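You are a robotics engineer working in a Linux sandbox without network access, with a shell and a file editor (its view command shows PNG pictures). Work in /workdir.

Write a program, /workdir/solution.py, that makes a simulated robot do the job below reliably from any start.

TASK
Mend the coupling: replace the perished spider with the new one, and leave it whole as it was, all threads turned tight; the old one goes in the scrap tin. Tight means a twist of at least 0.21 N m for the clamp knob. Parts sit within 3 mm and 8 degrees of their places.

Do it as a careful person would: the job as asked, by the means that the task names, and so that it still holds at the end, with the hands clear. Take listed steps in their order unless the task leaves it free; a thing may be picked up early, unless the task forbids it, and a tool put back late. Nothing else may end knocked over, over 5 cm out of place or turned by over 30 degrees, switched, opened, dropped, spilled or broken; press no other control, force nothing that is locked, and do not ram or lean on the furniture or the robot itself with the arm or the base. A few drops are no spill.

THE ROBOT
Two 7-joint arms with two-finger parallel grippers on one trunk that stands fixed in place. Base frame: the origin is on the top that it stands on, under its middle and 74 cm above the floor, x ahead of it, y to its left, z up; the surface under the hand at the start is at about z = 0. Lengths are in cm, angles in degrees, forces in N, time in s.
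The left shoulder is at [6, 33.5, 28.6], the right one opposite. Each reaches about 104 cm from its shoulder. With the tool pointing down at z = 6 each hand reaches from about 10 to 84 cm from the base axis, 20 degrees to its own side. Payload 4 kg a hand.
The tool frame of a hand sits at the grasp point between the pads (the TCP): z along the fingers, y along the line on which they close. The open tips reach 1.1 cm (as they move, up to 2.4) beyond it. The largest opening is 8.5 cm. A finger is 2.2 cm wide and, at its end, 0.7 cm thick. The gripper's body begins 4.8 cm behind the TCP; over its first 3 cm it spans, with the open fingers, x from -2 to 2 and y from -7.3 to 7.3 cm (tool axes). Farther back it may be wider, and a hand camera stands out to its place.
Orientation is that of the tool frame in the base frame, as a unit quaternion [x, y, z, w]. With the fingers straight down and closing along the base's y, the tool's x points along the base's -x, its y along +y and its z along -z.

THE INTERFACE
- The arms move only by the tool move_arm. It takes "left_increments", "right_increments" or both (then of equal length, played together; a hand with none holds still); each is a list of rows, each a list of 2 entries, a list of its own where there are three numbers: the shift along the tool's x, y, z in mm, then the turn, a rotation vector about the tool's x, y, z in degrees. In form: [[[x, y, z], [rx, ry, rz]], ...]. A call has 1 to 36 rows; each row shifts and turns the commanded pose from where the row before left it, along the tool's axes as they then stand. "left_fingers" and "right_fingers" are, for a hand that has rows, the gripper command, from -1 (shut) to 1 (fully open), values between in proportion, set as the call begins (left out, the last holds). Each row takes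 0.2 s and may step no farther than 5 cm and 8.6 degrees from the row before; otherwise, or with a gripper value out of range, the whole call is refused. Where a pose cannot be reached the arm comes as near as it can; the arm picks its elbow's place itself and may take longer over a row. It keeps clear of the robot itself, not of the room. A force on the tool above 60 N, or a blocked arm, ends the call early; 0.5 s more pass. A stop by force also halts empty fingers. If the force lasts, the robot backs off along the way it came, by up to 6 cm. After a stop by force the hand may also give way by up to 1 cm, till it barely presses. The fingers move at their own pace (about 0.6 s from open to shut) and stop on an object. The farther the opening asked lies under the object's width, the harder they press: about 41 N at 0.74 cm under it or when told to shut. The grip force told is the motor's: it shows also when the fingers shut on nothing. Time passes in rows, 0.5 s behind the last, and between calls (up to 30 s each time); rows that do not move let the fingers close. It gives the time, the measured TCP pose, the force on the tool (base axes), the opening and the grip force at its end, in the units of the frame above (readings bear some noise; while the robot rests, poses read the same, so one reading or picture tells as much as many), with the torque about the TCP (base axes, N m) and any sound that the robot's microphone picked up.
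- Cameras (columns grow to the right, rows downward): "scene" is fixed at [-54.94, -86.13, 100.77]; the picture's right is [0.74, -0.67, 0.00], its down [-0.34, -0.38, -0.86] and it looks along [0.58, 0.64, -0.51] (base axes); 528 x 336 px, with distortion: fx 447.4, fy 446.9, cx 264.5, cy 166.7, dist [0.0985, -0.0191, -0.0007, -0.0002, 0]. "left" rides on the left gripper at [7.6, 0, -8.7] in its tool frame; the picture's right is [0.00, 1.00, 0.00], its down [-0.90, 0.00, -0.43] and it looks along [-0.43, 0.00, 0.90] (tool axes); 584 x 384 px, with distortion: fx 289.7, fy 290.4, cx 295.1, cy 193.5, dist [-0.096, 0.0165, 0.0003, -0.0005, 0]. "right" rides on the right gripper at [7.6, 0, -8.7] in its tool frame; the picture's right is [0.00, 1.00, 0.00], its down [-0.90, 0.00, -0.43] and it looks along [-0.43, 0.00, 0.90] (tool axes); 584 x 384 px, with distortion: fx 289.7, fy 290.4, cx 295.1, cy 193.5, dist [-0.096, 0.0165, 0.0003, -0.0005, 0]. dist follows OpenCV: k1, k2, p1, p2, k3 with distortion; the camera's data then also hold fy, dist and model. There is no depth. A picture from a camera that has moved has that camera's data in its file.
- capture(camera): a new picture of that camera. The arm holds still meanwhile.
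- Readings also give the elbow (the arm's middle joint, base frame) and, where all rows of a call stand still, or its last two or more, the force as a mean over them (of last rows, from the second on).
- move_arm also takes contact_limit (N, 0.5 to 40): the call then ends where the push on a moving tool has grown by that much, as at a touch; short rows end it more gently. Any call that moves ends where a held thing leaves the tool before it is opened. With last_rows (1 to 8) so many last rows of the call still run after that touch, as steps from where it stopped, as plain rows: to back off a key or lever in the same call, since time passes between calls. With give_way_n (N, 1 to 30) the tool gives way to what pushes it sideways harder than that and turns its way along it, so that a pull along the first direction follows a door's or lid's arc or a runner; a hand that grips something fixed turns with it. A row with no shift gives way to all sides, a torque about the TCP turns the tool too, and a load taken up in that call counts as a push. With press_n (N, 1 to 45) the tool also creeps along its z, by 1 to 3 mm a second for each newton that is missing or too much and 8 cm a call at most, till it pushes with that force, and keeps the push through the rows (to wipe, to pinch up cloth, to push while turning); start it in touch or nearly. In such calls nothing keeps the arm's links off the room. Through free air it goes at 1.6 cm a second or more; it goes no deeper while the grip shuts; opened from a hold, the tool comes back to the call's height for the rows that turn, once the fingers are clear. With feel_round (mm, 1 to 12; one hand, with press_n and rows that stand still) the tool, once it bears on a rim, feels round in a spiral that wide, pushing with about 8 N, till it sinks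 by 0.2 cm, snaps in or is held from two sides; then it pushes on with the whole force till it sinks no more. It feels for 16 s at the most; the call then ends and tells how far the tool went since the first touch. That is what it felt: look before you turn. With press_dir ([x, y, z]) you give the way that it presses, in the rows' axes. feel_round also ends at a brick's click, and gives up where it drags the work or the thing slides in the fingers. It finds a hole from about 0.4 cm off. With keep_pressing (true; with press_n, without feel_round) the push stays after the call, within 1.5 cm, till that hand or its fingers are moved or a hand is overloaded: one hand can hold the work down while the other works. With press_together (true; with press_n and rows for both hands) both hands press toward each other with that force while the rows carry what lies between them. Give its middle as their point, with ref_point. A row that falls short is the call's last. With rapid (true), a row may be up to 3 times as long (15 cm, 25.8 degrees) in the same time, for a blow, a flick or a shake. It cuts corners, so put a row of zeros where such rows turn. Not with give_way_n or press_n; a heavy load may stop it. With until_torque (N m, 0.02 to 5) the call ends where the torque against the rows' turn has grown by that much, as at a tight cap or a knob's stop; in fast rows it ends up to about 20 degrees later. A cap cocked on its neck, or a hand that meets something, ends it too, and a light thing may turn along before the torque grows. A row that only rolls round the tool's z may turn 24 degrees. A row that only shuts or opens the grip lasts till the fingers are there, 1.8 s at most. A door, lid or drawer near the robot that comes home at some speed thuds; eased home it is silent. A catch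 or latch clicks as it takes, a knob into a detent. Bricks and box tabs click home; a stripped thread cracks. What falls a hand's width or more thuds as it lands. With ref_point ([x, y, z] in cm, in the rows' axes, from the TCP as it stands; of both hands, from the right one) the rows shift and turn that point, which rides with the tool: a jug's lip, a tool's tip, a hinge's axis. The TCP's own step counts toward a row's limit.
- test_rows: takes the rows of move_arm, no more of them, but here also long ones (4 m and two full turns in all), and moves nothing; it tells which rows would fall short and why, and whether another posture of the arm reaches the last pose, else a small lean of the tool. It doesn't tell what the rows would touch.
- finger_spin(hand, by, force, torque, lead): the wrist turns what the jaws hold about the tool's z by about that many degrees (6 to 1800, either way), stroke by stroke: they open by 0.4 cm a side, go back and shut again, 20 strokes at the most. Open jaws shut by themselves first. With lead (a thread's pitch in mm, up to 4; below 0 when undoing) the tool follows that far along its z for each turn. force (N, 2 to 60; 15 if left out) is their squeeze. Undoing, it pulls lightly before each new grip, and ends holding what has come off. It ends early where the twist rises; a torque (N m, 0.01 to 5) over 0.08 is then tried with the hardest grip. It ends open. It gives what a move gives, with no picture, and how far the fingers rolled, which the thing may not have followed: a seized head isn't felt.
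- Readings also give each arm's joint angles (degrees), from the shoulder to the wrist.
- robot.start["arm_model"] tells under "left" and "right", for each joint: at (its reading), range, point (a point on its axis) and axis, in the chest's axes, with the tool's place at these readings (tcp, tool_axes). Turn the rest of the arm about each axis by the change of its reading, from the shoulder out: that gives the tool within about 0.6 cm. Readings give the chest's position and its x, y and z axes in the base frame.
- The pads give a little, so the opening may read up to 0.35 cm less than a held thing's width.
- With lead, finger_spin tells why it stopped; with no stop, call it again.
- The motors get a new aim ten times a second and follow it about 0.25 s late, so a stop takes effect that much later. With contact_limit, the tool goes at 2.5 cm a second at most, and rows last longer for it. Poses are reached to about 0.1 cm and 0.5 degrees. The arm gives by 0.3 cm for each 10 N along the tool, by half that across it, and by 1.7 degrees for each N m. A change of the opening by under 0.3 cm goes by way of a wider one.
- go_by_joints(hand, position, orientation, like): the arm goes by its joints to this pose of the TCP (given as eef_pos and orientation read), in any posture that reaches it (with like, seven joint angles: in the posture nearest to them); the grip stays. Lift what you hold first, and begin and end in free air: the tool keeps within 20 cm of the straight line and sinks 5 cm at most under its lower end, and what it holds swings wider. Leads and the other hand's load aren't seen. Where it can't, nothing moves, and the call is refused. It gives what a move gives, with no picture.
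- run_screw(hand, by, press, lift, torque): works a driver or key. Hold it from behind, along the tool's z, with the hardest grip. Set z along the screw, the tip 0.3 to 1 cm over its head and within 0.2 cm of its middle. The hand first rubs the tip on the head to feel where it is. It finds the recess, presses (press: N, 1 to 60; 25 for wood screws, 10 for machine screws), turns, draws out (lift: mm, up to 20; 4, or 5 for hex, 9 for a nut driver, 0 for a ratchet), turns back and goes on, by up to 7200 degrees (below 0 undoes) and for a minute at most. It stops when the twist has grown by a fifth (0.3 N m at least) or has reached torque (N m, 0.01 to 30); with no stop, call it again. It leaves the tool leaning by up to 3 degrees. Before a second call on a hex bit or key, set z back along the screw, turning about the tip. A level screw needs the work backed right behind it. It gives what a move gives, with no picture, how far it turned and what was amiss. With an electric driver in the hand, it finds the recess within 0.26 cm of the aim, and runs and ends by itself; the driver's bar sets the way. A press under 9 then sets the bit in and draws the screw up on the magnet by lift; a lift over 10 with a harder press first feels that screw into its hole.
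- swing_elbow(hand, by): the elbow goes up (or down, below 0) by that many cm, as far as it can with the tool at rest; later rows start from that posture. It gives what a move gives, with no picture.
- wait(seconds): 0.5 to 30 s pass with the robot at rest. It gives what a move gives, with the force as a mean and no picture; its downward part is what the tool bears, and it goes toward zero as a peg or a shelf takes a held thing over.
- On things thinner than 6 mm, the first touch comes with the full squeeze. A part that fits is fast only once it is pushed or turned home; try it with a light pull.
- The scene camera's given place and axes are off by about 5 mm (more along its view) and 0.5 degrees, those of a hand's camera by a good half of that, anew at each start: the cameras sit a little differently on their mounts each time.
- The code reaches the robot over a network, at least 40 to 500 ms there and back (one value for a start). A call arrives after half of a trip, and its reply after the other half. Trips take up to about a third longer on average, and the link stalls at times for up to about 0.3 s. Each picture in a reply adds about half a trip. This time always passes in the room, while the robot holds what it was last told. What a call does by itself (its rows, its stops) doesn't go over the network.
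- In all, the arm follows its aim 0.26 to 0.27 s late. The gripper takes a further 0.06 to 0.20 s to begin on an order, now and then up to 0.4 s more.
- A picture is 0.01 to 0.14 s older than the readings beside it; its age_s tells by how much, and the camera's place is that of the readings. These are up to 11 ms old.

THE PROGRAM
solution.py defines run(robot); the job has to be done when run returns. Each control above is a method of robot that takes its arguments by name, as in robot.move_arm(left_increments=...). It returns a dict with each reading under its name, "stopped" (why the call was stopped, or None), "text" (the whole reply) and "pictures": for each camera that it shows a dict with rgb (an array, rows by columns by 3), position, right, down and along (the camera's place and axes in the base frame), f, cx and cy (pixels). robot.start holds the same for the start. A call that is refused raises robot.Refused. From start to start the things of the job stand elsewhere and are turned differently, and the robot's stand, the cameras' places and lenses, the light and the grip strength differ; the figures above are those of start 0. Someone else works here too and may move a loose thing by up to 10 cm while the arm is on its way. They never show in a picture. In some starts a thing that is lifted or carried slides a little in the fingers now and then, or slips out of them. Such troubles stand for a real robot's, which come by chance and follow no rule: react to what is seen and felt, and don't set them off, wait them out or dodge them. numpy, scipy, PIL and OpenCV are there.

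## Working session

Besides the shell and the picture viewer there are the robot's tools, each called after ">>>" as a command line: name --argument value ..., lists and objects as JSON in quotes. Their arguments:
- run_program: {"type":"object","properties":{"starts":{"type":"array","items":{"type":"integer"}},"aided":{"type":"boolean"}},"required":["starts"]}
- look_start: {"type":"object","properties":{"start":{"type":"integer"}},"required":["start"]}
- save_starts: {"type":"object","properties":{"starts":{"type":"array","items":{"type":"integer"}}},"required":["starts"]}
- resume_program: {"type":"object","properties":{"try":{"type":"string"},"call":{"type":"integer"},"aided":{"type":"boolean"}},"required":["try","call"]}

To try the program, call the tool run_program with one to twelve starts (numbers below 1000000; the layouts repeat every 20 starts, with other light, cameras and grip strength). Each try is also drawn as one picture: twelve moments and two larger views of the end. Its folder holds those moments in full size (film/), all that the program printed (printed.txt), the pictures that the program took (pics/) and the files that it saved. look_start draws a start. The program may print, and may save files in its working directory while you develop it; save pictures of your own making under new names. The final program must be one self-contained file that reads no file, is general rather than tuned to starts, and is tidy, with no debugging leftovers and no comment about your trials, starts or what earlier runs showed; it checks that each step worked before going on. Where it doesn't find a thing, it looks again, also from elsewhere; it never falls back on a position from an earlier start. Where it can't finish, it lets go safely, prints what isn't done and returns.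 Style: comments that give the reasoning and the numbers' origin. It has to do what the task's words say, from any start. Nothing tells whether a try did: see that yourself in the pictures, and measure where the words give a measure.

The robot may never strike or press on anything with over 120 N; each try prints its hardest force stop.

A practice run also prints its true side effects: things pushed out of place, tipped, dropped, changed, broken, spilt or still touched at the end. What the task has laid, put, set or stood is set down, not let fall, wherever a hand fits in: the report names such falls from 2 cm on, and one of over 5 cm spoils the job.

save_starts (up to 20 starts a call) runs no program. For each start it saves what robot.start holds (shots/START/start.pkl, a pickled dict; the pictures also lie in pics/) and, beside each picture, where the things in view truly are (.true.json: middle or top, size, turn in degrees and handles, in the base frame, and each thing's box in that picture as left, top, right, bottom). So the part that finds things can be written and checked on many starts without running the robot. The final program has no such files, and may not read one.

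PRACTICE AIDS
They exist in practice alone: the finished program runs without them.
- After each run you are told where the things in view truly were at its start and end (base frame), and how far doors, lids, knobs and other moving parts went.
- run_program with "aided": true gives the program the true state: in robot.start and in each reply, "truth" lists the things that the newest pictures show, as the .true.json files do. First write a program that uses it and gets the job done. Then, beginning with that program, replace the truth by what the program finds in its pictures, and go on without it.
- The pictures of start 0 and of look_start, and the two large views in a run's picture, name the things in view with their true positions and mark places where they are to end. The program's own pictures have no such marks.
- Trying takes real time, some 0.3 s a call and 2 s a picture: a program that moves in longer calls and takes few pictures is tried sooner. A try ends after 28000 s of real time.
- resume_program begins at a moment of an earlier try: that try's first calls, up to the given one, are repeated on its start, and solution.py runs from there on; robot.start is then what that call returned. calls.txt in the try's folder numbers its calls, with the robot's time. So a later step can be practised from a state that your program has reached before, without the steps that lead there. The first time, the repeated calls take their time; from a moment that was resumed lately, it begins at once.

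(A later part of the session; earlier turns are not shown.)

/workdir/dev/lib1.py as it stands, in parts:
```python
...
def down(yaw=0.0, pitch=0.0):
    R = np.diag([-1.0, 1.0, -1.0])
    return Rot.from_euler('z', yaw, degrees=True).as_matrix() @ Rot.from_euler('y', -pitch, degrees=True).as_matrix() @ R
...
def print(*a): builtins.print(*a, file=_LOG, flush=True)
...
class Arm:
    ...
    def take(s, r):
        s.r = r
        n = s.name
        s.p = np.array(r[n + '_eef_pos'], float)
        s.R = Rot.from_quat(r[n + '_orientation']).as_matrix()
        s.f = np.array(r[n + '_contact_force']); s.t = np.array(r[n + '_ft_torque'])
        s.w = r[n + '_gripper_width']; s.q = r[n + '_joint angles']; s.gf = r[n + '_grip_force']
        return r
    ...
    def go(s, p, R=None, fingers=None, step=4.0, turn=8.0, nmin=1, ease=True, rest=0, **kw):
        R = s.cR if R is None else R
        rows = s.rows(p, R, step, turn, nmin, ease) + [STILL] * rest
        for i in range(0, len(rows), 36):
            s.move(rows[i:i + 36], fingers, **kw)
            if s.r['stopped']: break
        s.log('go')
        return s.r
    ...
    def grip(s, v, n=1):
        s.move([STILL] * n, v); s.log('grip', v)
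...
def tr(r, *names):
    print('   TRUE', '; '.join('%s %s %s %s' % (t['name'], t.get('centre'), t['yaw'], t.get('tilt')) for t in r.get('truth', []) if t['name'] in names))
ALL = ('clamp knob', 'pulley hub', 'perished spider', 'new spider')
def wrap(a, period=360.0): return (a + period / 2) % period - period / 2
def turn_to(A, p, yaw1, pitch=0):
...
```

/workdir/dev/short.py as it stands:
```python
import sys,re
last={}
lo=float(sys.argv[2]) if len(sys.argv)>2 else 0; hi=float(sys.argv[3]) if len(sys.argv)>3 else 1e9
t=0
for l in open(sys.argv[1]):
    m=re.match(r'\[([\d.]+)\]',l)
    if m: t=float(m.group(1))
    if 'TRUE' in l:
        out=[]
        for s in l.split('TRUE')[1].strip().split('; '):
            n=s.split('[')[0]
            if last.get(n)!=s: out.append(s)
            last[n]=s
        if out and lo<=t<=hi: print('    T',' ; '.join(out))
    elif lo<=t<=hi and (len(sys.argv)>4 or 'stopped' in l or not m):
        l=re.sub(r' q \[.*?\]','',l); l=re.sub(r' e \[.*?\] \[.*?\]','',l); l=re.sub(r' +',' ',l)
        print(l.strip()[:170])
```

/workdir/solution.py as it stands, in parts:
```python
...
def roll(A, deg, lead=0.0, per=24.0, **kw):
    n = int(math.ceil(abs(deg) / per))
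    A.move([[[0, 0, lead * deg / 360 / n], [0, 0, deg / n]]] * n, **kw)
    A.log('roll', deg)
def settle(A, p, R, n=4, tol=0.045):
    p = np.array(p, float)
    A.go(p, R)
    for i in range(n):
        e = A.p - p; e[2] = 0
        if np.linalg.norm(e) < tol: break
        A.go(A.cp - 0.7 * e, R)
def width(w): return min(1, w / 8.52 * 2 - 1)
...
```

View /workdir/tmp/a.png

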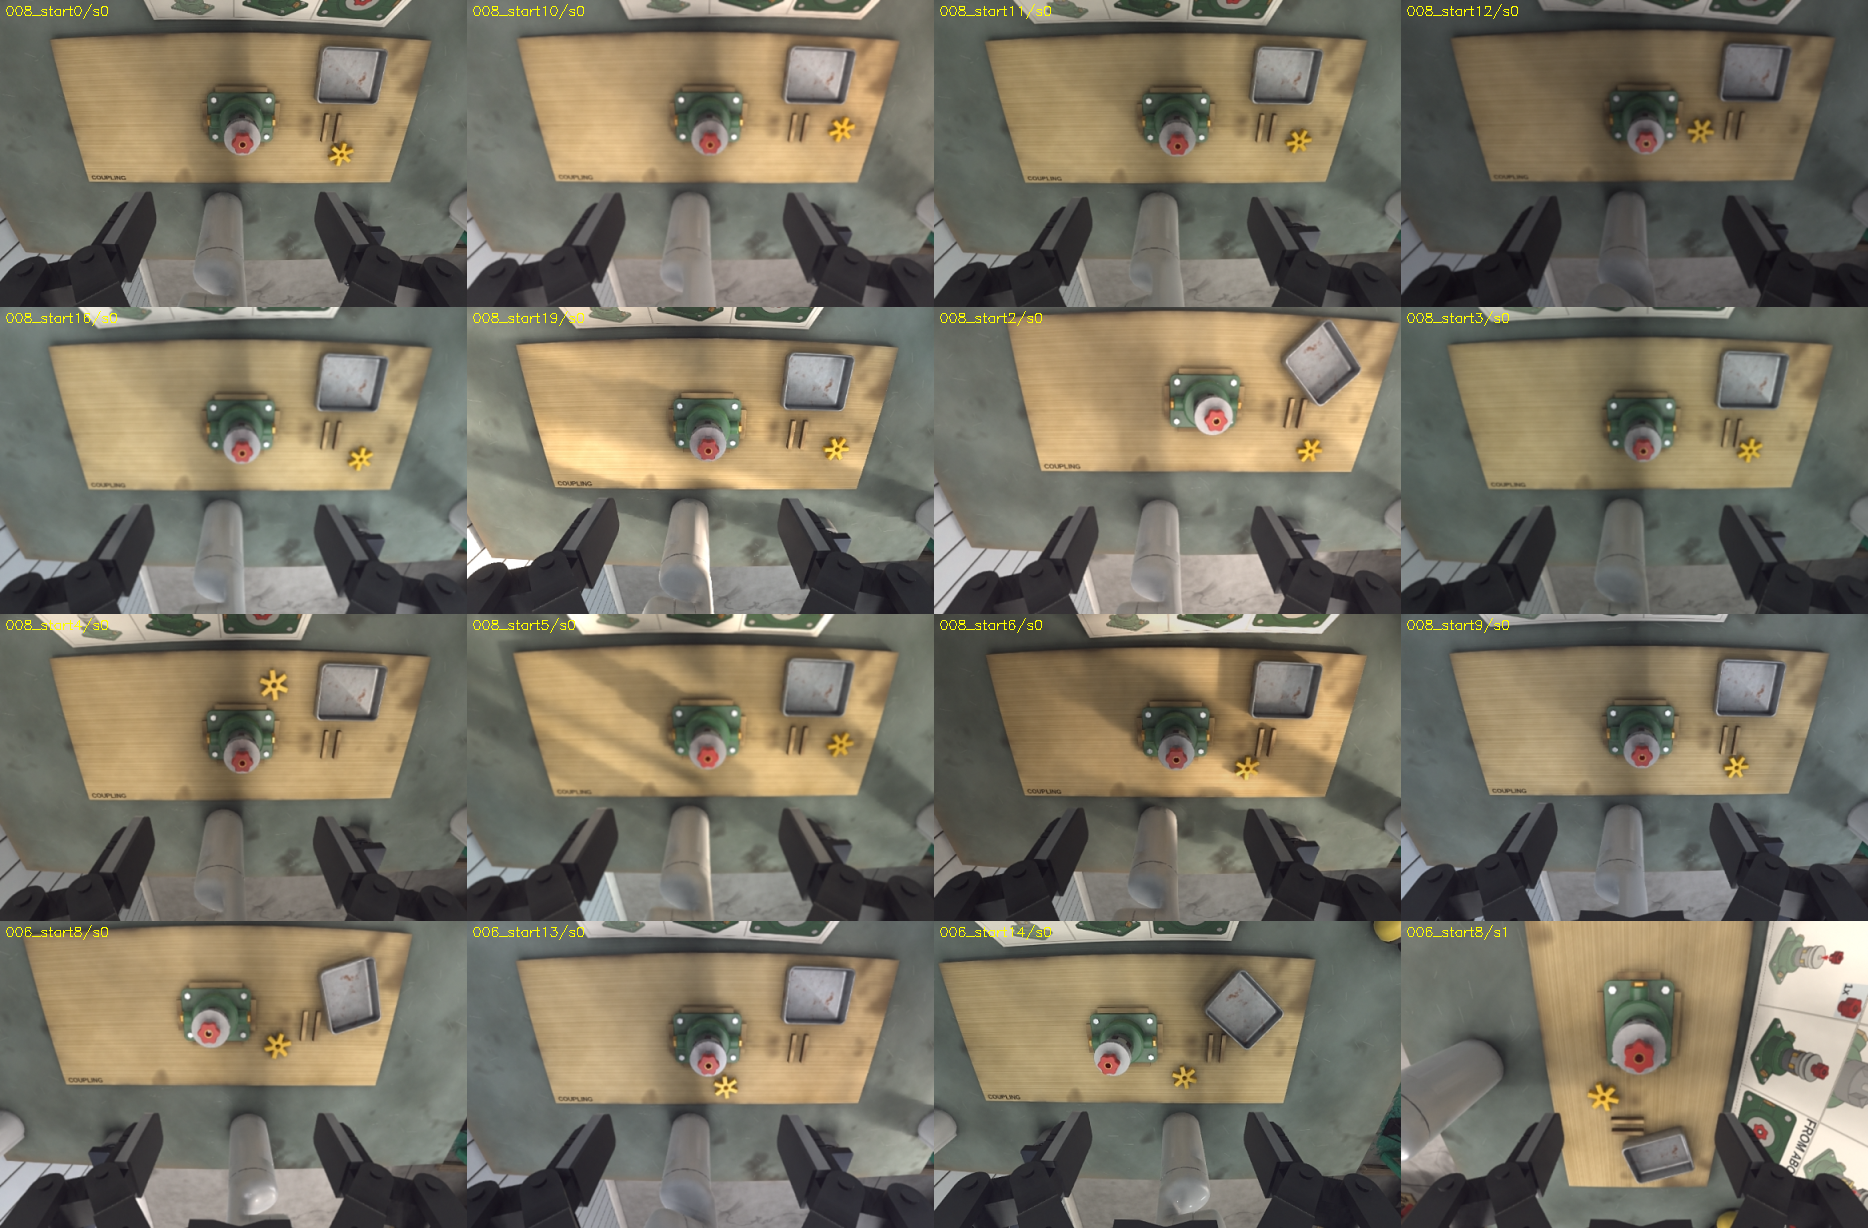

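```bash
cd /workdir; cat > dev/e7.py <<'E'

def run(robot):
    r0 = robot.start
    L, Rr = Arm(robot, 'left'), Arm(robot, 'right')
    known = {}
    def P(xy, z): return np.array([xy[0], xy[1], z], float)
    def T(A, name=None):
        for t in A.r['truth']: known[t['name']] = t
        tr(A.r, *ALL)
        return known.get(name)
    def shot(A, tag):
        A.shot(tag); A.take(robot.wait(seconds=0.5)); T(A)
    turn_to(Rr, [35, -30, 38], -180); shot(Rr, 'sr')
    turn_to(L, [35, 30, 38], -180); shot(L, 'sl')
    k = np.array(known['clamp knob']['centre'])
    side = 1 if k[1] > 0 else -1
    A, B = (L, Rr) if side > 0 else (Rr, L)
    def sh(A): return np.array(r0['arm_model'][A.name]['point'][1])
    def az(A, x): return math.degrees(math.atan2(x[1] - sh(A)[1], x[0] - sh(A)[0]))
    def dist(A, x): return np.linalg.norm(np.array(x)[:2] - sh(A)[:2])
    seed = int(abs(known['new spider']['yaw']) * 7 + known['new spider']['centre'][0] * 10)
    rng = np.random.default_rng(seed)
    mid = az(A, k) - 180
    views = [(0, 30, 0, 0), (90, 30, 0, 0), (90, 22, 0, 0), (0, 22, 0, 0), (0, 24, 18, 0), (-90, 30, 0, 0), (-100, 22, 0, 0)]
    for i, (dy, z, pitch, _) in enumerate(views):
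        R = down(mid + dy, pitch)
        p = P(k, 12) - R[:, 2] * (z - 12)
        A.go(p, R); shot(A, 'c%d' % i)
    sp = known['new spider']; c = np.array(sp['centre'])
    if dist(A, c) < 26:
        A.go(P(k, 36)); turn_to(A, [30, side * 60, 38], az(A, [30, side * 60]) - 180)
        m = az(B, k) - 180
        u = (k[:2] - sh(B)[:2]) / dist(B, k)
        for i, (dy, back, z) in enumerate([(0, 6, 32), (70, 6, 26), (-70, 6, 26)]):
            B.go(P(k[:2] - u * back, z), down(m + dy)); shot(B, 'f%d' % i)
        y = az(B, c) - 180; y += wrap(sp['yaw'] - y, 60)
        B.go(P(c, 22), down(y), fingers=width(6.6)); shot(B, 'f3')
        B.go(P(c, 8)); shot(B, 'f4'); c = np.array(known['new spider']['centre'])
        B.go(P(c, 8)); settle(B, P(c, 5.6), down(y)); B.go(P(c, 3.95), contact_limit=4, nmin=6, ease=False); shot(B, 'f5'); B.grip(width(4.7))
        B.go(P(c, 18)); shot(B, 'f6')
        B.go(P(k[:2] + [-4, -27], 18), down(az(B, k[:2] + [-4, -27]) - 180, 25)); B.grip(width(7)); B.take(robot.wait(seconds=2)); T(B)
        B.go(P(B.cp, 30)); turn_to(B, [35, -side * 30, 38], -180)
        turn_to(A, P(k, 36), mid - 100)
    def look(name, tag):
        A.take(robot.wait(seconds=3)); T(A)
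        A.go(P(A.cp, 30), down(az(A, A.cp) - 180), fingers=1); A.go([35, side * 30, 38], down(-180)); shot(A, tag + '0')
        if not any(t['name'] == name for t in A.r['truth']):
            A.go([35, side * 30 + 25, 38], down(-180)); shot(A, tag + '0b')
        t = known[name]; c = np.array(t['centre']); print('DROPPED', name, t)
        if not any(t['name'] == name for t in A.r['truth']) or c[2] < 0 or dist(A, c) < 16 or dist(A, c) > 62 or c[0] > k[0] + 12: return
        y = az(A, c) - 180; u = (c[:2] - sh(A)[:2]) / dist(A, c)
        A.go(P(c, 30), down(y)); A.go(P(c, 20)); shot(A, tag + '1')
        A.go(P(c[:2] + np.array([u[1], -u[0]]) * -5 * side, 20), down(y + 70 * side)); shot(A, tag + '2')
        if np.linalg.norm(c[:2] - k[:2]) > 13 and dist(A, c) > 24:
            A.go(P(c, 20), down(y)); A.go(P(c, 11)); shot(A, tag + '3')
        A.go(P(A.cp, 24))
    def drop(name, tag, xy):
        turn_to(A, P(xy, 19.2), az(A, xy) - 180); shot(A, tag + 'h')
        A.go(P(xy, rng.uniform(11, 19)), down(az(A, xy) - 180 + rng.uniform(-40, 40), rng.uniform(0, 50))); shot(A, tag + 'i')
        A.grip(1); look(name, tag)
    A.go(P(k, 22), down(mid - 100), fingers=width(4.4))
    settle(A, P(k, 16.3), down(mid - 100))
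    for i in range(14):
        A.grip(-1 if i == 0 else width(2.5))
        roll(A, -200, 1.25)
        if i >= 10:
            c0 = A.cp.copy()
            A.go(A.cp + [0, 0, 0.5], contact_limit=6, nmin=5, ease=False); T(A)
            if not A.r['stopped']: break
            A.go(c0)
        A.grip(width(4.2)); roll(A, 200)
    A.go(A.cp + [0, 0, 1.5])
    drop('clamp knob', 'dk', k[:2] + [2, 16])
    turn_to(A, P(k, 24), -180); A.grip(width(7.2)); shot(A, 'h0'); k = np.array(known['oil pump']['centre'])
    settle(A, P(k, 13.3), down(-180)); A.grip(-1); A.go(P(A.cp, 19.2), step=1.5)
    drop('pulley hub', 'dh', k[:2] + [2, 20])
    turn_to(A, P(k, 24), -210); A.grip(width(6.6)); shot(A, 'o0'); k = np.array(known['oil pump']['centre'])
    settle(A, P(k, 11.6), down(-210)); A.grip(width(4.8)); A.go(P(A.cp, 18), step=1.2)
    drop('perished spider', 'do', k[:2] + [rng.uniform(-2, 6), rng.uniform(-18, -3)])
    A.go([35, side * 30, 38], down(-180)); shot(A, 'end')
E
cat dev/lib1.py dev/e7.py > solution.py
```

```text
(no output)
```

>>> run_program --starts '[21,27,28,33,34,35,38,22,24,26,39,32]' --aided true

```text
start 21: the program crashed; ended at 64 s after 40 calls; force stops 0; side effects: none; picture: runs/009_start21/film.png
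truly, at the start (base frame, cm): new spider middle [17.8, 17.2, 2.1], turned -136.0 degrees; pulley hub middle [29.5, 29.0, 11.3], turned -90.0 degrees; clamp knob middle [29.5, 29.0, 14.6], turned -90.0 degrees; perished spider middle [29.5, 29.0, 9.9], turned -90.0 degrees; cpl scrap top [38.0, 9.0, 1.8], turned -90.0 degrees; lid middle [62.5, -8.0, 17.3], turned -90.0 degrees; coupling leaflet middle [57.1, 27.4, 13.3], turned -92.0 degrees; scrap tin middle [38.0, 9.0, 2.8], turned -90.0 degrees; oil pump middle [29.5, 29.0, 7.8], turned -90.0 degrees; coupling board middle [29.5, 29.0, 1.3], turned -90.0 degrees; flask cup middle [61.5, 87.0, 23.2], turned -90.0 degrees; spray can middle [62.5, -8.0, 8.9], turned -90.0 degrees
truly, at the end (base frame, cm): new spider middle [17.8, 17.2, 2.1], turned -136.0 degrees; pulley hub middle [29.5, 29.0, 11.3], turned -90.0 degrees; clamp knob middle [29.5, 29.0, 14.6], turned -90.0 degrees; perished spider middle [29.5, 29.0, 9.9], turned -90.0 degrees; cpl scrap top [38.0, 9.0, 1.8], turned -90.0 degrees; oil pump middle [29.5, 29.0, 7.8], turned -90.0 degrees; coupling board middle [29.5, 29.0, 1.3], turned -90.0 degrees; scrap tin middle [38.0, 9.0, 2.8], turned -90.0 degrees; coupling leaflet middle [57.1, 27.4, 13.3], turned -92.0 degrees; flask cup middle [61.5, 87.0, 23.2], turned -90.0 degrees
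Traceback (most recent call last):
  File "solution.py", line 125, in run
    B.go(P(c, 22), down(y), fingers=width(6.6)); shot(B, 'f3')
                                    ^^^^^
NameError: name 'width' is not defined

start 27: the program crashed; ended at 61 s after 40 calls; force stops 0; side effects: none; picture: runs/009_start27/film.png
truly, at the start (base frame, cm): new spider middle [20.4, 15.3, 2.1], turned -8.0 degrees; pulley hub middle [29.5, 29.0, 11.3], turned -90.0 degrees; clamp knob middle [29.5, 29.0, 14.6], turned -90.0 degrees; perished spider middle [29.5, 29.0, 9.9], turned -90.0 degrees; cpl scrap top [38.0, 9.0, 1.8], turned -90.0 degrees; lid middle [62.5, -8.0, 17.3], turned -90.0 degrees; scrap tin middle [38.0, 9.0, 2.8], turned -90.0 degrees; spray can middle [62.5, -8.0, 8.9], turned -90.0 degrees; oil pump middle [29.5, 29.0, 7.8], turned -90.0 degrees; coupling leaflet middle [57.6, 29.5, 13.3], turned -92.0 degrees; ear defenders middle [56.5, -24.0, 4.1], turned -110.0 degrees; coupling board middle [29.5, 29.0, 1.3], turned -90.0 degrees
truly, at the end (base frame, cm): new spider middle [20.4, 15.3, 2.1], turned -8.0 degrees; pulley hub middle [29.5, 29.0, 11.3], turned -90.0 degrees; clamp knob middle [29.5, 29.0, 14.6], turned -90.0 degrees; perished spider middle [29.5, 29.0, 9.9], turned -90.0 degrees; cpl scrap top [38.0, 9.0, 1.8], turned -90.0 degrees; oil pump middle [29.5, 29.0, 7.8], turned -90.0 degrees; coupling board middle [29.5, 29.0, 1.3], turned -90.0 degrees; scrap tin middle [38.0, 9.0, 2.8], turned -90.0 degrees; coupling leaflet middle [57.6, 29.5, 13.3], turned -92.0 degrees; flask cup middle [61.5, 87.0, 23.2], turned -90.0 degrees
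Traceback (most recent call last):
  File "solution.py", line 125, in run
    B.go(P(c, 22), down(y), fingers=width(6.6)); shot(B, 'f3')
                                    ^^^^^
NameError: name 'width' is not defined

start 28: the program crashed; ended at 62 s after 40 calls; force stops 0; side effects: none; picture: runs/009_start28/film.png
truly, at the start (base frame, cm): new spider middle [28.5, -38.2, 2.1], turned 76.0 degrees; pulley hub middle [34.5, -26.0, 11.3], turned -90.0 degrees; clamp knob middle [34.5, -26.0, 14.6], turned -90.0 degrees; perished spider middle [34.5, -26.0, 9.9], turned -90.0 degrees; cpl scrap top [38.5, -51.1, 1.8], turned 19.0 degrees; scrap tin middle [38.5, -51.1, 2.8], turned 19.0 degrees; oil pump middle [34.5, -26.0, 7.8], turned -90.0 degrees; coupling leaflet middle [61.9, -29.5, 13.3], turned -91.0 degrees; coupling board middle [34.5, -26.0, 1.3], turned -90.0 degrees; lid middle [67.5, -63.0, 17.3], turned -90.0 degrees; spray can middle [67.5, -63.0, 8.9], turned -90.0 degrees
truly, at the end (base frame, cm): new spider middle [28.5, -38.2, 2.1], turned 76.0 degrees; pulley hub middle [34.5, -26.0, 11.3], turned -90.0 degrees; clamp knob middle [34.5, -26.0, 14.6], turned -90.0 degrees; perished spider middle [34.5, -26.0, 9.9], turned -90.0 degrees; cpl scrap top [38.5, -51.1, 1.8], turned 19.0 degrees; oil pump middle [34.5, -26.0, 7.8], turned -90.0 degrees; coupling board middle [34.5, -26.0, 1.3], turned -90.0 degrees; coupling leaflet middle [61.9, -29.5, 13.3], turned -91.0 degrees; scrap tin middle [38.5, -51.1, 2.8], turned 19.0 degrees; lid middle [67.5, -63.0, 17.3], turned -90.0 degrees
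Traceback (most recent call last):
  File "solution.py", line 125, in run
    B.go(P(c, 22), down(y), fingers=width(6.6)); shot(B, 'f3')
                                    ^^^^^
NameError: name 'width' is not defined

start 33: the program crashed; ended at 80 s after 40 calls; force stops 0; side effects: none; picture: runs/009_start33/film.png
truly, at the start (base frame, cm): new spider middle [18.9, 25.0, 2.1], turned 99.0 degrees; pulley hub middle [29.5, 29.0, 11.3], turned -90.0 degrees; clamp knob middle [29.5, 29.0, 14.6], turned -90.0 degrees; perished spider middle [29.5, 29.0, 9.9], turned -90.0 degrees; cpl scrap top [38.0, 9.0, 1.8], turned -90.0 degrees; scrap tin middle [38.0, 9.0, 2.8], turned -90.0 degrees; lid middle [62.5, -8.0, 17.3], turned -90.0 degrees; coupling leaflet middle [57.2, 29.2, 13.3], turned -91.0 degrees; spray can middle [62.5, -8.0, 8.9], turned -90.0 degrees; oil pump middle [29.5, 29.0, 7.8], turned -90.0 degrees; coupling board middle [29.5, 29.0, 1.3], turned -90.0 degrees; ear defenders middle [56.5, -24.0, 4.1], turned -110.0 degrees
truly, at the end (base frame, cm): new spider middle [18.9, 25.0, 2.1], turned 99.0 degrees; pulley hub middle [29.5, 29.0, 11.3], turned -90.0 degrees; clamp knob middle [29.5, 29.0, 14.6], turned -90.0 degrees; perished spider middle [29.5, 29.0, 9.9], turned -90.0 degrees; cpl scrap top [38.0, 9.0, 1.8], turned -90.0 degrees; oil pump middle [29.5, 29.0, 7.8], turned -90.0 degrees; coupling board middle [29.5, 29.0, 1.3], turned -90.0 degrees; scrap tin middle [38.0, 9.0, 2.8], turned -90.0 degrees; coupling leaflet middle [57.2, 29.2, 13.3], turned -91.0 degrees; flask cup middle [61.5, 87.0, 23.2], turned -90.0 degrees
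Traceback (most recent call last):
  File "solution.py", line 125, in run
    B.go(P(c, 22), down(y), fingers=width(6.6)); shot(B, 'f3')
                                    ^^^^^
NameError: name 'width' is not defined

start 34: the program crashed; ended at 62 s after 40 calls; force stops 0; side effects: none; picture: runs/009_start34/film.png
truly, at the start (base frame, cm): new spider middle [21.1, -33.2, 2.1], turned 103.0 degrees; pulley hub middle [29.5, -21.0, 11.3], turned -90.0 degrees; clamp knob middle [29.5, -21.0, 14.6], turned -90.0 degrees; perished spider middle [29.5, -21.0, 9.9], turned -90.0 degrees; cpl scrap top [35.3, -43.9, 1.8], turned 50.0 degrees; lid middle [62.5, -58.0, 17.3], turned -90.0 degrees; scrap tin middle [35.3, -43.9, 2.8], turned 50.0 degrees; coupling leaflet middle [56.8, -19.9, 13.3], turned -90.0 degrees; oil pump middle [29.5, -21.0, 7.8], turned -90.0 degrees; spray can middle [62.5, -58.0, 8.9], turned -90.0 degrees
truly, at the end (base frame, cm): new spider middle [21.1, -33.2, 2.1], turned 103.0 degrees; pulley hub middle [29.5, -21.0, 11.3], turned -90.0 degrees; clamp knob middle [29.5, -21.0, 14.6], turned -90.0 degrees; perished spider middle [29.5, -21.0, 9.9], turned -90.0 degrees; cpl scrap top [35.3, -43.9, 1.8], turned 50.0 degrees; oil pump middle [29.5, -21.0, 7.8], turned -90.0 degrees; coupling board middle [29.5, -21.0, 1.3], turned -90.0 degrees; coupling leaflet middle [56.8, -19.9, 13.3], turned -90.0 degrees; scrap tin middle [35.3, -43.9, 2.8], turned 50.0 degrees; lid middle [62.5, -58.0, 17.3], turned -90.0 degrees; ear defenders middle [56.5, -74.0, 4.1], turned -110.0 degrees; spray can middle [62.5, -58.0, 8.9], turned -90.0 degrees
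Traceback (most recent call last):
  File "solution.py", line 125, in run
    B.go(P(c, 22), down(y), fingers=width(6.6)); shot(B, 'f3')
                                    ^^^^^
NameError: name 'width' is not defined

start 35: the program crashed; ended at 69 s after 40 calls; force stops 0; side effects: none; picture: runs/009_start35/film.png
truly, at the start (base frame, cm): new spider middle [21.5, 16.3, 2.1], turned 76.0 degrees; pulley hub middle [29.5, 29.0, 11.3], turned -90.0 degrees; clamp knob middle [29.5, 29.0, 14.6], turned -90.0 degrees; perished spider middle [29.5, 29.0, 9.9], turned -90.0 degrees; cpl scrap top [38.0, 9.0, 1.8], turned -90.0 degrees; lid middle [62.5, -8.0, 17.3], turned -90.0 degrees; spray can middle [62.5, -8.0, 8.9], turned -90.0 degrees; scrap tin middle [38.0, 9.0, 2.8], turned -90.0 degrees; coupling leaflet middle [57.8, 27.7, 13.3], turned -90.0 degrees; oil pump middle [29.5, 29.0, 7.8], turned -90.0 degrees; ear defenders middle [56.5, -24.0, 4.1], turned -110.0 degrees
truly, at the end (base frame, cm): new spider middle [21.5, 16.3, 2.1], turned 76.0 degrees; pulley hub middle [29.5, 29.0, 11.3], turned -90.0 degrees; clamp knob middle [29.5, 29.0, 14.6], turned -90.0 degrees; perished spider middle [29.5, 29.0, 9.9], turned -90.0 degrees; cpl scrap top [38.0, 9.0, 1.8], turned -90.0 degrees; oil pump middle [29.5, 29.0, 7.8], turned -90.0 degrees; coupling board middle [29.5, 29.0, 1.3], turned -90.0 degrees; scrap tin middle [38.0, 9.0, 2.8], turned -90.0 degrees; coupling leaflet middle [57.8, 27.7, 13.3], turned -90.0 degrees; flask cup middle [61.5, 87.0, 23.2], turned -90.0 degrees
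Traceback (most recent call last):
  File "solution.py", line 125, in run
    B.go(P(c, 22), down(y), fingers=width(6.6)); shot(B, 'f3')
                                    ^^^^^
NameError: name 'width' is not defined

start 38: the program crashed; ended at 63 s after 40 calls; force stops 0; side effects: none; picture: runs/009_start38/film.png
truly, at the start (base frame, cm): new spider middle [19.1, 20.7, 2.1], turned -24.0 degrees; pulley hub middle [29.5, 29.0, 11.3], turned -90.0 degrees; clamp knob middle [29.5, 29.0, 14.6], turned -90.0 degrees; perished spider middle [29.5, 29.0, 9.9], turned -90.0 degrees; cpl scrap top [38.0, 9.0, 1.8], turned -90.0 degrees; lid middle [62.5, -8.0, 17.3], turned -90.0 degrees; scrap tin middle [38.0, 9.0, 2.8], turned -90.0 degrees; oil pump middle [29.5, 29.0, 7.8], turned -90.0 degrees; spray can middle [62.5, -8.0, 8.9], turned -90.0 degrees; coupling leaflet middle [58.1, 26.9, 13.3], turned -92.0 degrees; coupling board middle [29.5, 29.0, 1.3], turned -90.0 degrees; ear defenders middle [56.5, -24.0, 4.1], turned -110.0 degrees
truly, at the end (base frame, cm): new spider middle [19.1, 20.7, 2.1], turned -24.0 degrees; pulley hub middle [29.5, 29.0, 11.3], turned -90.0 degrees; clamp knob middle [29.5, 29.0, 14.6], turned -90.0 degrees; perished spider middle [29.5, 29.0, 9.9], turned -90.0 degrees; cpl scrap top [38.0, 9.0, 1.8], turned -90.0 degrees; oil pump middle [29.5, 29.0, 7.8], turned -90.0 degrees; coupling board middle [29.5, 29.0, 1.3], turned -90.0 degrees; scrap tin middle [38.0, 9.0, 2.8], turned -90.0 degrees; coupling leaflet middle [58.1, 26.9, 13.3], turned -92.0 degrees; flask cup middle [61.5, 87.0, 23.2], turned -90.0 degrees
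Traceback (most recent call last):
  File "solution.py", line 125, in run
    B.go(P(c, 22), down(y), fingers=width(6.6)); shot(B, 'f3')
                                    ^^^^^
NameError: name 'width' is not defined

start 22: the program crashed; ended at 45 s after 29 calls; force stops 0; side effects: none; picture: runs/009_start22/film.png
truly, at the start (base frame, cm): new spider middle [24.7, 0.6, 2.1], turned 122.0 degrees; pulley hub middle [34.5, 24.0, 11.3], turned -90.0 degrees; clamp knob middle [34.5, 24.0, 14.6], turned -90.0 degrees; perished spider middle [34.5, 24.0, 9.9], turned -90.0 degrees; cpl scrap top [41.9, 2.9, 1.8], turned 47.0 degrees; oil pump middle [34.5, 24.0, 7.8], turned -90.0 degrees; scrap tin middle [41.9, 2.9, 2.8], turned 47.0 degrees; coupling leaflet middle [62.5, 24.8, 13.3], turned -88.0 degrees; coupling board middle [34.5, 24.0, 1.3], turned -90.0 degrees; lid middle [67.5, -13.0, 17.3], turned -90.0 degrees; spray can middle [67.5, -13.0, 8.9], turned -90.0 degrees; ear defenders middle [61.5, -29.0, 4.1], turned -110.0 degrees
truly, at the end (base frame, cm): new spider middle [24.7, 0.6, 2.1], turned 122.0 degrees; pulley hub middle [34.5, 24.0, 11.3], turned -90.0 degrees; clamp knob middle [34.5, 24.0, 14.6], turned -90.0 degrees; perished spider middle [34.5, 24.0, 9.9], turned -90.0 degrees; cpl scrap top [41.9, 2.9, 1.8], turned 47.0 degrees; oil pump middle [34.5, 24.0, 7.8], turned -90.0 degrees; coupling board middle [34.5, 24.0, 1.3], turned -90.0 degrees; scrap tin middle [41.9, 2.9, 2.8], turned 47.0 degrees; coupling leaflet middle [62.5, 24.8, 13.3], turned -88.0 degrees; ear defenders middle [61.5, -29.0, 4.1], turned -110.0 degrees; lid middle [67.5, -13.0, 17.3], turned -90.0 degrees
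Traceback (most recent call last):
  File "solution.py", line 149, in run
    A.go(P(k, 22), down(mid - 100), fingers=width(4.4))
                                            ^^^^^
NameError: name 'width' is not defined

start 24: the program crashed; ended at 40 s after 29 calls; force stops 0; side effects: none; picture: runs/009_start24/film.png
truly, at the start (base frame, cm): new spider middle [39.1, 23.0, 2.1], turned 100.0 degrees; pulley hub middle [29.5, 29.0, 11.3], turned -90.0 degrees; clamp knob middle [29.5, 29.0, 14.6], turned -90.0 degrees; perished spider middle [29.5, 29.0, 9.9], turned -90.0 degrees; cpl scrap top [38.0, 9.0, 1.8], turned -90.0 degrees; scrap tin middle [38.0, 9.0, 2.8], turned -90.0 degrees; lid middle [62.5, -8.0, 17.3], turned -90.0 degrees; spray can middle [62.5, -8.0, 8.9], turned -90.0 degrees; coupling leaflet middle [56.4, 39.2, 13.3], turned -90.0 degrees; oil pump middle [29.5, 29.0, 7.8], turned -90.0 degrees; coupling board middle [29.5, 29.0, 1.3], turned -90.0 degrees; ear defenders middle [56.5, -24.0, 4.1], turned -110.0 degrees
truly, at the end (base frame, cm): new spider middle [39.1, 23.0, 2.1], turned 100.0 degrees; pulley hub middle [29.5, 29.0, 11.3], turned -90.0 degrees; clamp knob middle [29.5, 29.0, 14.6], turned -90.0 degrees; perished spider middle [29.5, 29.0, 9.9], turned -90.0 degrees; cpl scrap top [38.0, 9.0, 1.8], turned -90.0 degrees; oil pump middle [29.5, 29.0, 7.8], turned -90.0 degrees; coupling board middle [29.5, 29.0, 1.3], turned -90.0 degrees; scrap tin middle [38.0, 9.0, 2.8], turned -90.0 degrees; coupling leaflet middle [56.4, 39.2, 13.3], turned -90.0 degrees; ear defenders middle [56.5, -24.0, 4.1], turned -110.0 degrees; lid middle [62.5, -8.0, 17.3], turned -90.0 degrees
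Traceback (most recent call last):
  File "solution.py", line 149, in run
    A.go(P(k, 22), down(mid - 100), fingers=width(4.4))
                                            ^^^^^
NameError: name 'width' is not defined

start 26: the program crashed; ended at 66 s after 40 calls; force stops 0; side effects: none; picture: runs/009_start26/film.png
truly, at the start (base frame, cm): new spider middle [21.9, 13.7, 2.1], turned -88.0 degrees; pulley hub middle [29.5, 29.0, 11.3], turned -90.0 degrees; clamp knob middle [29.5, 29.0, 14.6], turned -90.0 degrees; perished spider middle [29.5, 29.0, 9.9], turned -90.0 degrees; cpl scrap top [38.0, 9.0, 1.8], turned -90.0 degrees; scrap tin middle [38.0, 9.0, 2.8], turned -90.0 degrees; lid middle [62.5, -8.0, 17.3], turned -90.0 degrees; coupling leaflet middle [57.1, 23.8, 13.3], turned -88.0 degrees; spray can middle [62.5, -8.0, 8.9], turned -90.0 degrees; oil pump middle [29.5, 29.0, 7.8], turned -90.0 degrees; coupling board middle [29.5, 29.0, 1.3], turned -90.0 degrees; flask cup middle [61.5, 87.0, 23.2], turned -90.0 degrees; ear defenders middle [56.5, -24.0, 4.1], turned -110.0 degrees
truly, at the end (base frame, cm): new spider middle [21.9, 13.7, 2.1], turned -88.0 degrees; pulley hub middle [29.5, 29.0, 11.3], turned -90.0 degrees; clamp knob middle [29.5, 29.0, 14.6], turned -90.0 degrees; perished spider middle [29.5, 29.0, 9.9], turned -90.0 degrees; cpl scrap top [38.0, 9.0, 1.8], turned -90.0 degrees; oil pump middle [29.5, 29.0, 7.8], turned -90.0 degrees; coupling board middle [29.5, 29.0, 1.3], turned -90.0 degrees; scrap tin middle [38.0, 9.0, 2.8], turned -90.0 degrees; coupling leaflet middle [57.1, 23.8, 13.3], turned -88.0 degrees; flask cup middle [61.5, 87.0, 23.2], turned -90.0 degrees
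Traceback (most recent call last):
  File "solution.py", line 125, in run
    B.go(P(c, 22), down(y), fingers=width(6.6)); shot(B, 'f3')
                                    ^^^^^
NameError: name 'width' is not defined

start 39: the program crashed; ended at 47 s after 29 calls; force stops 0; side effects: none; picture: runs/009_start39/film.png
truly, at the start (base frame, cm): new spider middle [24.6, 1.5, 2.1], turned 62.0 degrees; pulley hub middle [29.5, 29.0, 11.3], turned -90.0 degrees; clamp knob middle [29.5, 29.0, 14.6], turned -90.0 degrees; perished spider middle [29.5, 29.0, 9.9], turned -90.0 degrees; cpl scrap top [38.0, 9.0, 1.8], turned -90.0 degrees; lid middle [62.5, -8.0, 17.3], turned -90.0 degrees; scrap tin middle [38.0, 9.0, 2.8], turned -90.0 degrees; coupling leaflet middle [56.7, 31.9, 13.3], turned -90.0 degrees; oil pump middle [29.5, 29.0, 7.8], turned -90.0 degrees
truly, at the end (base frame, cm): new spider middle [24.6, 1.5, 2.1], turned 62.0 degrees; pulley hub middle [29.5, 29.0, 11.3], turned -90.0 degrees; clamp knob middle [29.5, 29.0, 14.6], turned -90.0 degrees; perished spider middle [29.5, 29.0, 9.9], turned -90.0 degrees; cpl scrap top [38.0, 9.0, 1.8], turned -90.0 degrees; oil pump middle [29.5, 29.0, 7.8], turned -90.0 degrees; coupling board middle [29.5, 29.0, 1.3], turned -90.0 degrees; scrap tin middle [38.0, 9.0, 2.8], turned -90.0 degrees; coupling leaflet middle [56.7, 31.9, 13.3], turned -90.0 degrees; ear defenders middle [56.5, -24.0, 4.1], turned -110.0 degrees; lid middle [62.5, -8.0, 17.3], turned -90.0 degrees
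Traceback (most recent call last):
  File "solution.py", line 149, in run
    A.go(P(k, 22), down(mid - 100), fingers=width(4.4))
                                            ^^^^^
NameError: name 'width' is not defined

start 32: the program crashed; ended at 44 s after 29 calls; force stops 0; side effects: none; picture: runs/009_start32/film.png
truly, at the start (base frame, cm): new spider middle [26.5, 17.5, 2.1], turned -63.0 degrees; pulley hub middle [29.5, 29.0, 11.3], turned -90.0 degrees; clamp knob middle [29.5, 29.0, 14.6], turned -90.0 degrees; perished spider middle [29.5, 29.0, 9.9], turned -90.0 degrees; cpl scrap top [38.0, 9.0, 1.8], turned -90.0 degrees; scrap tin middle [38.0, 9.0, 2.8], turned -90.0 degrees; lid middle [62.5, -8.0, 17.3], turned -90.0 degrees; coupling leaflet middle [57.2, 25.2, 13.3], turned -93.0 degrees; spray can middle [62.5, -8.0, 8.9], turned -90.0 degrees; oil pump middle [29.5, 29.0, 7.8], turned -90.0 degrees; flask cup middle [61.5, 87.0, 23.2], turned -90.0 degrees; coupling board middle [29.5, 29.0, 1.3], turned -90.0 degrees; enamel mug middle [57.5, 76.0, 4.0], turned -140.0 degrees; ear defenders middle [56.5, -24.0, 4.1], turned -110.0 degrees; vacuum flask middle [61.5, 87.0, 12.7], turned -90.0 degrees
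truly, at the end (base frame, cm): new spider middle [26.5, 17.5, 2.1], turned -63.0 degrees; pulley hub middle [29.5, 29.0, 11.3], turned -90.0 degrees; clamp knob middle [29.5, 29.0, 14.6], turned -90.0 degrees; perished spider middle [29.5, 29.0, 9.9], turned -90.0 degrees; cpl scrap top [38.0, 9.0, 1.8], turned -90.0 degrees; oil pump middle [29.5, 29.0, 7.8], turned -90.0 degrees; coupling board middle [29.5, 29.0, 1.3], turned -90.0 degrees; scrap tin middle [38.0, 9.0, 2.8], turned -90.0 degrees; coupling leaflet middle [57.2, 25.2, 13.3], turned -93.0 degrees; ear defenders middle [56.5, -24.0, 4.1], turned -110.0 degrees; lid middle [62.5, -8.0, 17.3], turned -90.0 degrees
Traceback (most recent call last):
  File "solution.py", line 149, in run
    A.go(P(k, 22), down(mid - 100), fingers=width(4.4))
                                            ^^^^^
NameError: name 'width' is not defined
```

```bash
cd /workdir; sed -n '1,/^def width/p' dev/e6.py > dev/lib2.py; cat > dev/chk.py <<'E'
import sys,symtable,builtins
src=open(sys.argv[1]).read(); top=symtable.symtable(src,'f','exec')
defined={s.get_name() for s in top.get_symbols() if s.is_assigned() or s.is_imported() or s.is_namespace()}|set(dir(builtins))
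used=set()
def walk(t):
    for s in t.get_symbols():
        if s.is_referenced() and (s.is_global() or t is top):
            used.add(s.get_name())
            if s.get_name() not in defined: print('UNDEFINED',s.get_name(),'in',t.get_name())
        if t is not top and t.get_type()=='function' and s.is_local() and s.is_assigned() and not s.is_referenced() and not s.get_name().startswith('_') and not any(s.get_name() in c.get_identifiers() for c in t.get_children()): print('unused local',s.get_name(),'in',t.get_name())
    for c in t.get_children(): walk(c)
walk(top)
if len(sys.argv)>2: print('unused globals',[s.get_name() for s in top.get_symbols() if s.get_name() not in used and s.get_name()!='run'])
print('checked')
E
cat dev/lib1.py dev/lib2.py dev/e7.py > solution.py; python3 dev/chk.py solution.py; for s in 33 28; do python3 dev/short.py runs/009_start$s/log.txt 0 100 a | cut -c1-100; done; grep -h " r go" runs/009_start33/log.txt | tail -3
```

```text
unused local t in genexpr
unused local i in settle
checked
[3.6] r go | p [ 36.12 -12.79 36.02] f [ 0.7 -0.1 -0.1] t [0.02 0.02 0. ] w 8.53 0.1
[7.4] r go | p [ 35.13 -30.02 38.17] f [0.2 0.1 0.4] t [-0.01 0.03 -0.03] w 8.53 0.0
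    T new spider [18.9, 25.0, 2.1] 99.0 0 ; pulley hub [29.5, 29.0, 11.3] -90.0 0 ; clamp knob [29.5
[13.3] l go | p [38.94 37.81 37.86] f [ 0.3 0.5 -0.7] t [0.02 0.01 0.01] w 8.52 0.0
[17.2] l go | p [35.04 30.07 37.85] f [ 0.2 0.2 -0.3] t [ 0.02 0.03 -0.03] w 8.52 0.0
[21.3] l go | p [29.51 28.9 29.98] f [0.1 0.4 1. ] t [ 0.02 0.02 -0.02] w 8.52 0.0
[27.2] l go | p [29.52 28.98 29.93] f [ 0. -0.9 1. ] t [ 0.01 -0.01 -0.02] w 8.52 0.1
[31.1] l go | p [29.52 29. 21.85] f [ 0.2 -0.7 -0.2] t [-0.01 -0.03 0. ] w 8.52 0.1
[37.0] l go | p [29.54 28.96 21.9 ] f [ 0.3 0.6 -0.4] t [ 0.02 0.02 -0.03] w 8.52 0.0
[41.1] l go | p [33.22 28.25 23.3 ] f [0.1 0.3 0.1] t [-0.01 -0.02 0. ] w 8.52 0.0
[47.0] l go | p [29.47 28.98 29.86] f [-0.8 -0.7 -0.3] t [ 0.02 -0.02 0.01] w 8.52 0.0
[51.2] l go | p [29.49 29.02 21.91] f [-0.7 0.6 0.5] t [0.02 0.03 0.03] w 8.52 0.2
[55.5] l go | p [29.5 28.92 36.07] f [-1.2 -0.4 0.3] t [ 0. -0.01 0.03] w 8.52 0.0
[61.0] l go | p [30.07 59.93 37.99] f [0.5 0.7 0.6] t [ 0. -0.01 0.02] w 8.52 0.1
[65.2] r go | p [27.37 23.45 32.16] f [-0.4 -0.1 -0.9] t [-0.01 -0.01 0.01] w 8.53 0.0
[70.5] r go | p [27.38 23.37 26.16] f [0. 0.3 0.1] t [-0.02 0.01 -0.02] w 8.53 0.0
[77.5] r go | p [27.32 23.36 26.17] f [ 0.4 -0.6 0.2] t [0.02 0.01 0. ] w 8.53 0.0
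[3.4] r go | p [ 36.44 -37.27 35.73] f [ 0.1 -0.1 -0.8] t [ 0.01 -0.02 -0.01] w 8.52 0.0
[6.9] r go | p [ 34.94 -29.93 37.89] f [-0.6 0.2 0.3] t [ 0.01 0.04 -0.01] w 8.52 0.1
    T new spider [28.5, -38.2, 2.1] 76.0 0 ; pulley hub [34.5, -26.0, 11.3] -90.0 0 ; clamp knob [34
[11.7] l go | p [36.24 13.91 41.19] f [-0.5 0.1 -0.5] t [ 0.02 -0.01 0.01] w 8.53 0.0
[15.1] l go | p [34.99 29.9 38.11] f [ 0.6 -0.5 -1. ] t [0.03 0.03 0.04] w 8.53 0.2
[18.1] r go | p [ 34.47 -26. 29.94] f [-0.8 -0.2 0.3] t [-0.04 0.01 -0.02] w 8.52 0.0
[22.8] r go | p [ 34.41 -25.96 29.89] f [0.2 0.2 0.3] t [-0.02 0.02 -0.01] w 8.52 0.0
[25.8] r go | p [ 34.43 -26.02 21.92] f [ 0.4 -0.2 -0.8] t [ 0.03 0.03 -0.02] w 8.52 0.1
[30.5] r go | p [ 34.46 -25.93 21.93] f [ 0.2 0.1 -0.1] t [-0.01 -0.05 -0.02] w 8.52 0.1
[33.5] r go | p [ 38.08 -24.99 23.27] f [ 0. -0.4 -0.5] t [ 0. -0.01 0.01] w 8.52 0.1
[38.3] r go | p [ 34.45 -25.97 29.97] f [-0.4 -1. -0.3] t [ 0. -0.01 0.01] w 8.52 0.1
[41.2] r go | p [ 34.47 -25.92 21.95] f [ 0.3 -0.2 -0.1] t [-0.03 0.01 0. ] w 8.52 0.1
[44.4] r go | p [ 34.53 -26. 36.1 ] f [ 0.6 -1.3 -0.3] t [0.02 0. 0.02] w 8.52 0.1
[47.3] r go | p [ 30.09 -60.08 38.02] f [ 0. -0.2 0.6] t [-0.01 -0.01 -0.01] w 8.52 0.0
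[50.9] l go | p [ 31.87 -20.74 32.11] f [ 0. 0.1 -0.5] t [ 0.01 -0.02 -0.01] w 8.53 0.2
[55.1] l go | p [ 32.03 -20.64 26.2 ] f [-1. 0.6 0.2] t [ 0. -0.01 -0.01] w 8.53 0.0
[61.1] l go | p [ 31.97 -20.62 26.12] f [ 0.2 0.5 -0.3] t [-0.02 0.01 -0.01] w 8.53 0.1
[65.2] r go | p [27.37 23.45 32.16] e [-0.05  0.08  0.16] [-0.22 -0.29  0.37] f [-0.4 -0.1 -0.9] t [-0.01 -0.01  0.01] w 8.53 0.0 q [70 44  2 38 -1 98  1] 
[70.5] r go | p [27.38 23.37 26.16] e [-0.04 -0.    0.16] [-0.15 -0.07  0.08] f [0.  0.3 0.1] t [-0.02  0.01 -0.02] w 8.53 0.0 q [ 64  44 -13  50   9  87  66] 
[77.5] r go | p [27.32 23.36 26.17] e [-0.1  -0.01  0.17] [0.   0.23 0.43] f [ 0.4 -0.6  0.2] t [0.02 0.01 0.  ] w 8.53 0.0 q [ 76  44  16  51 -12  87 -63] 
```

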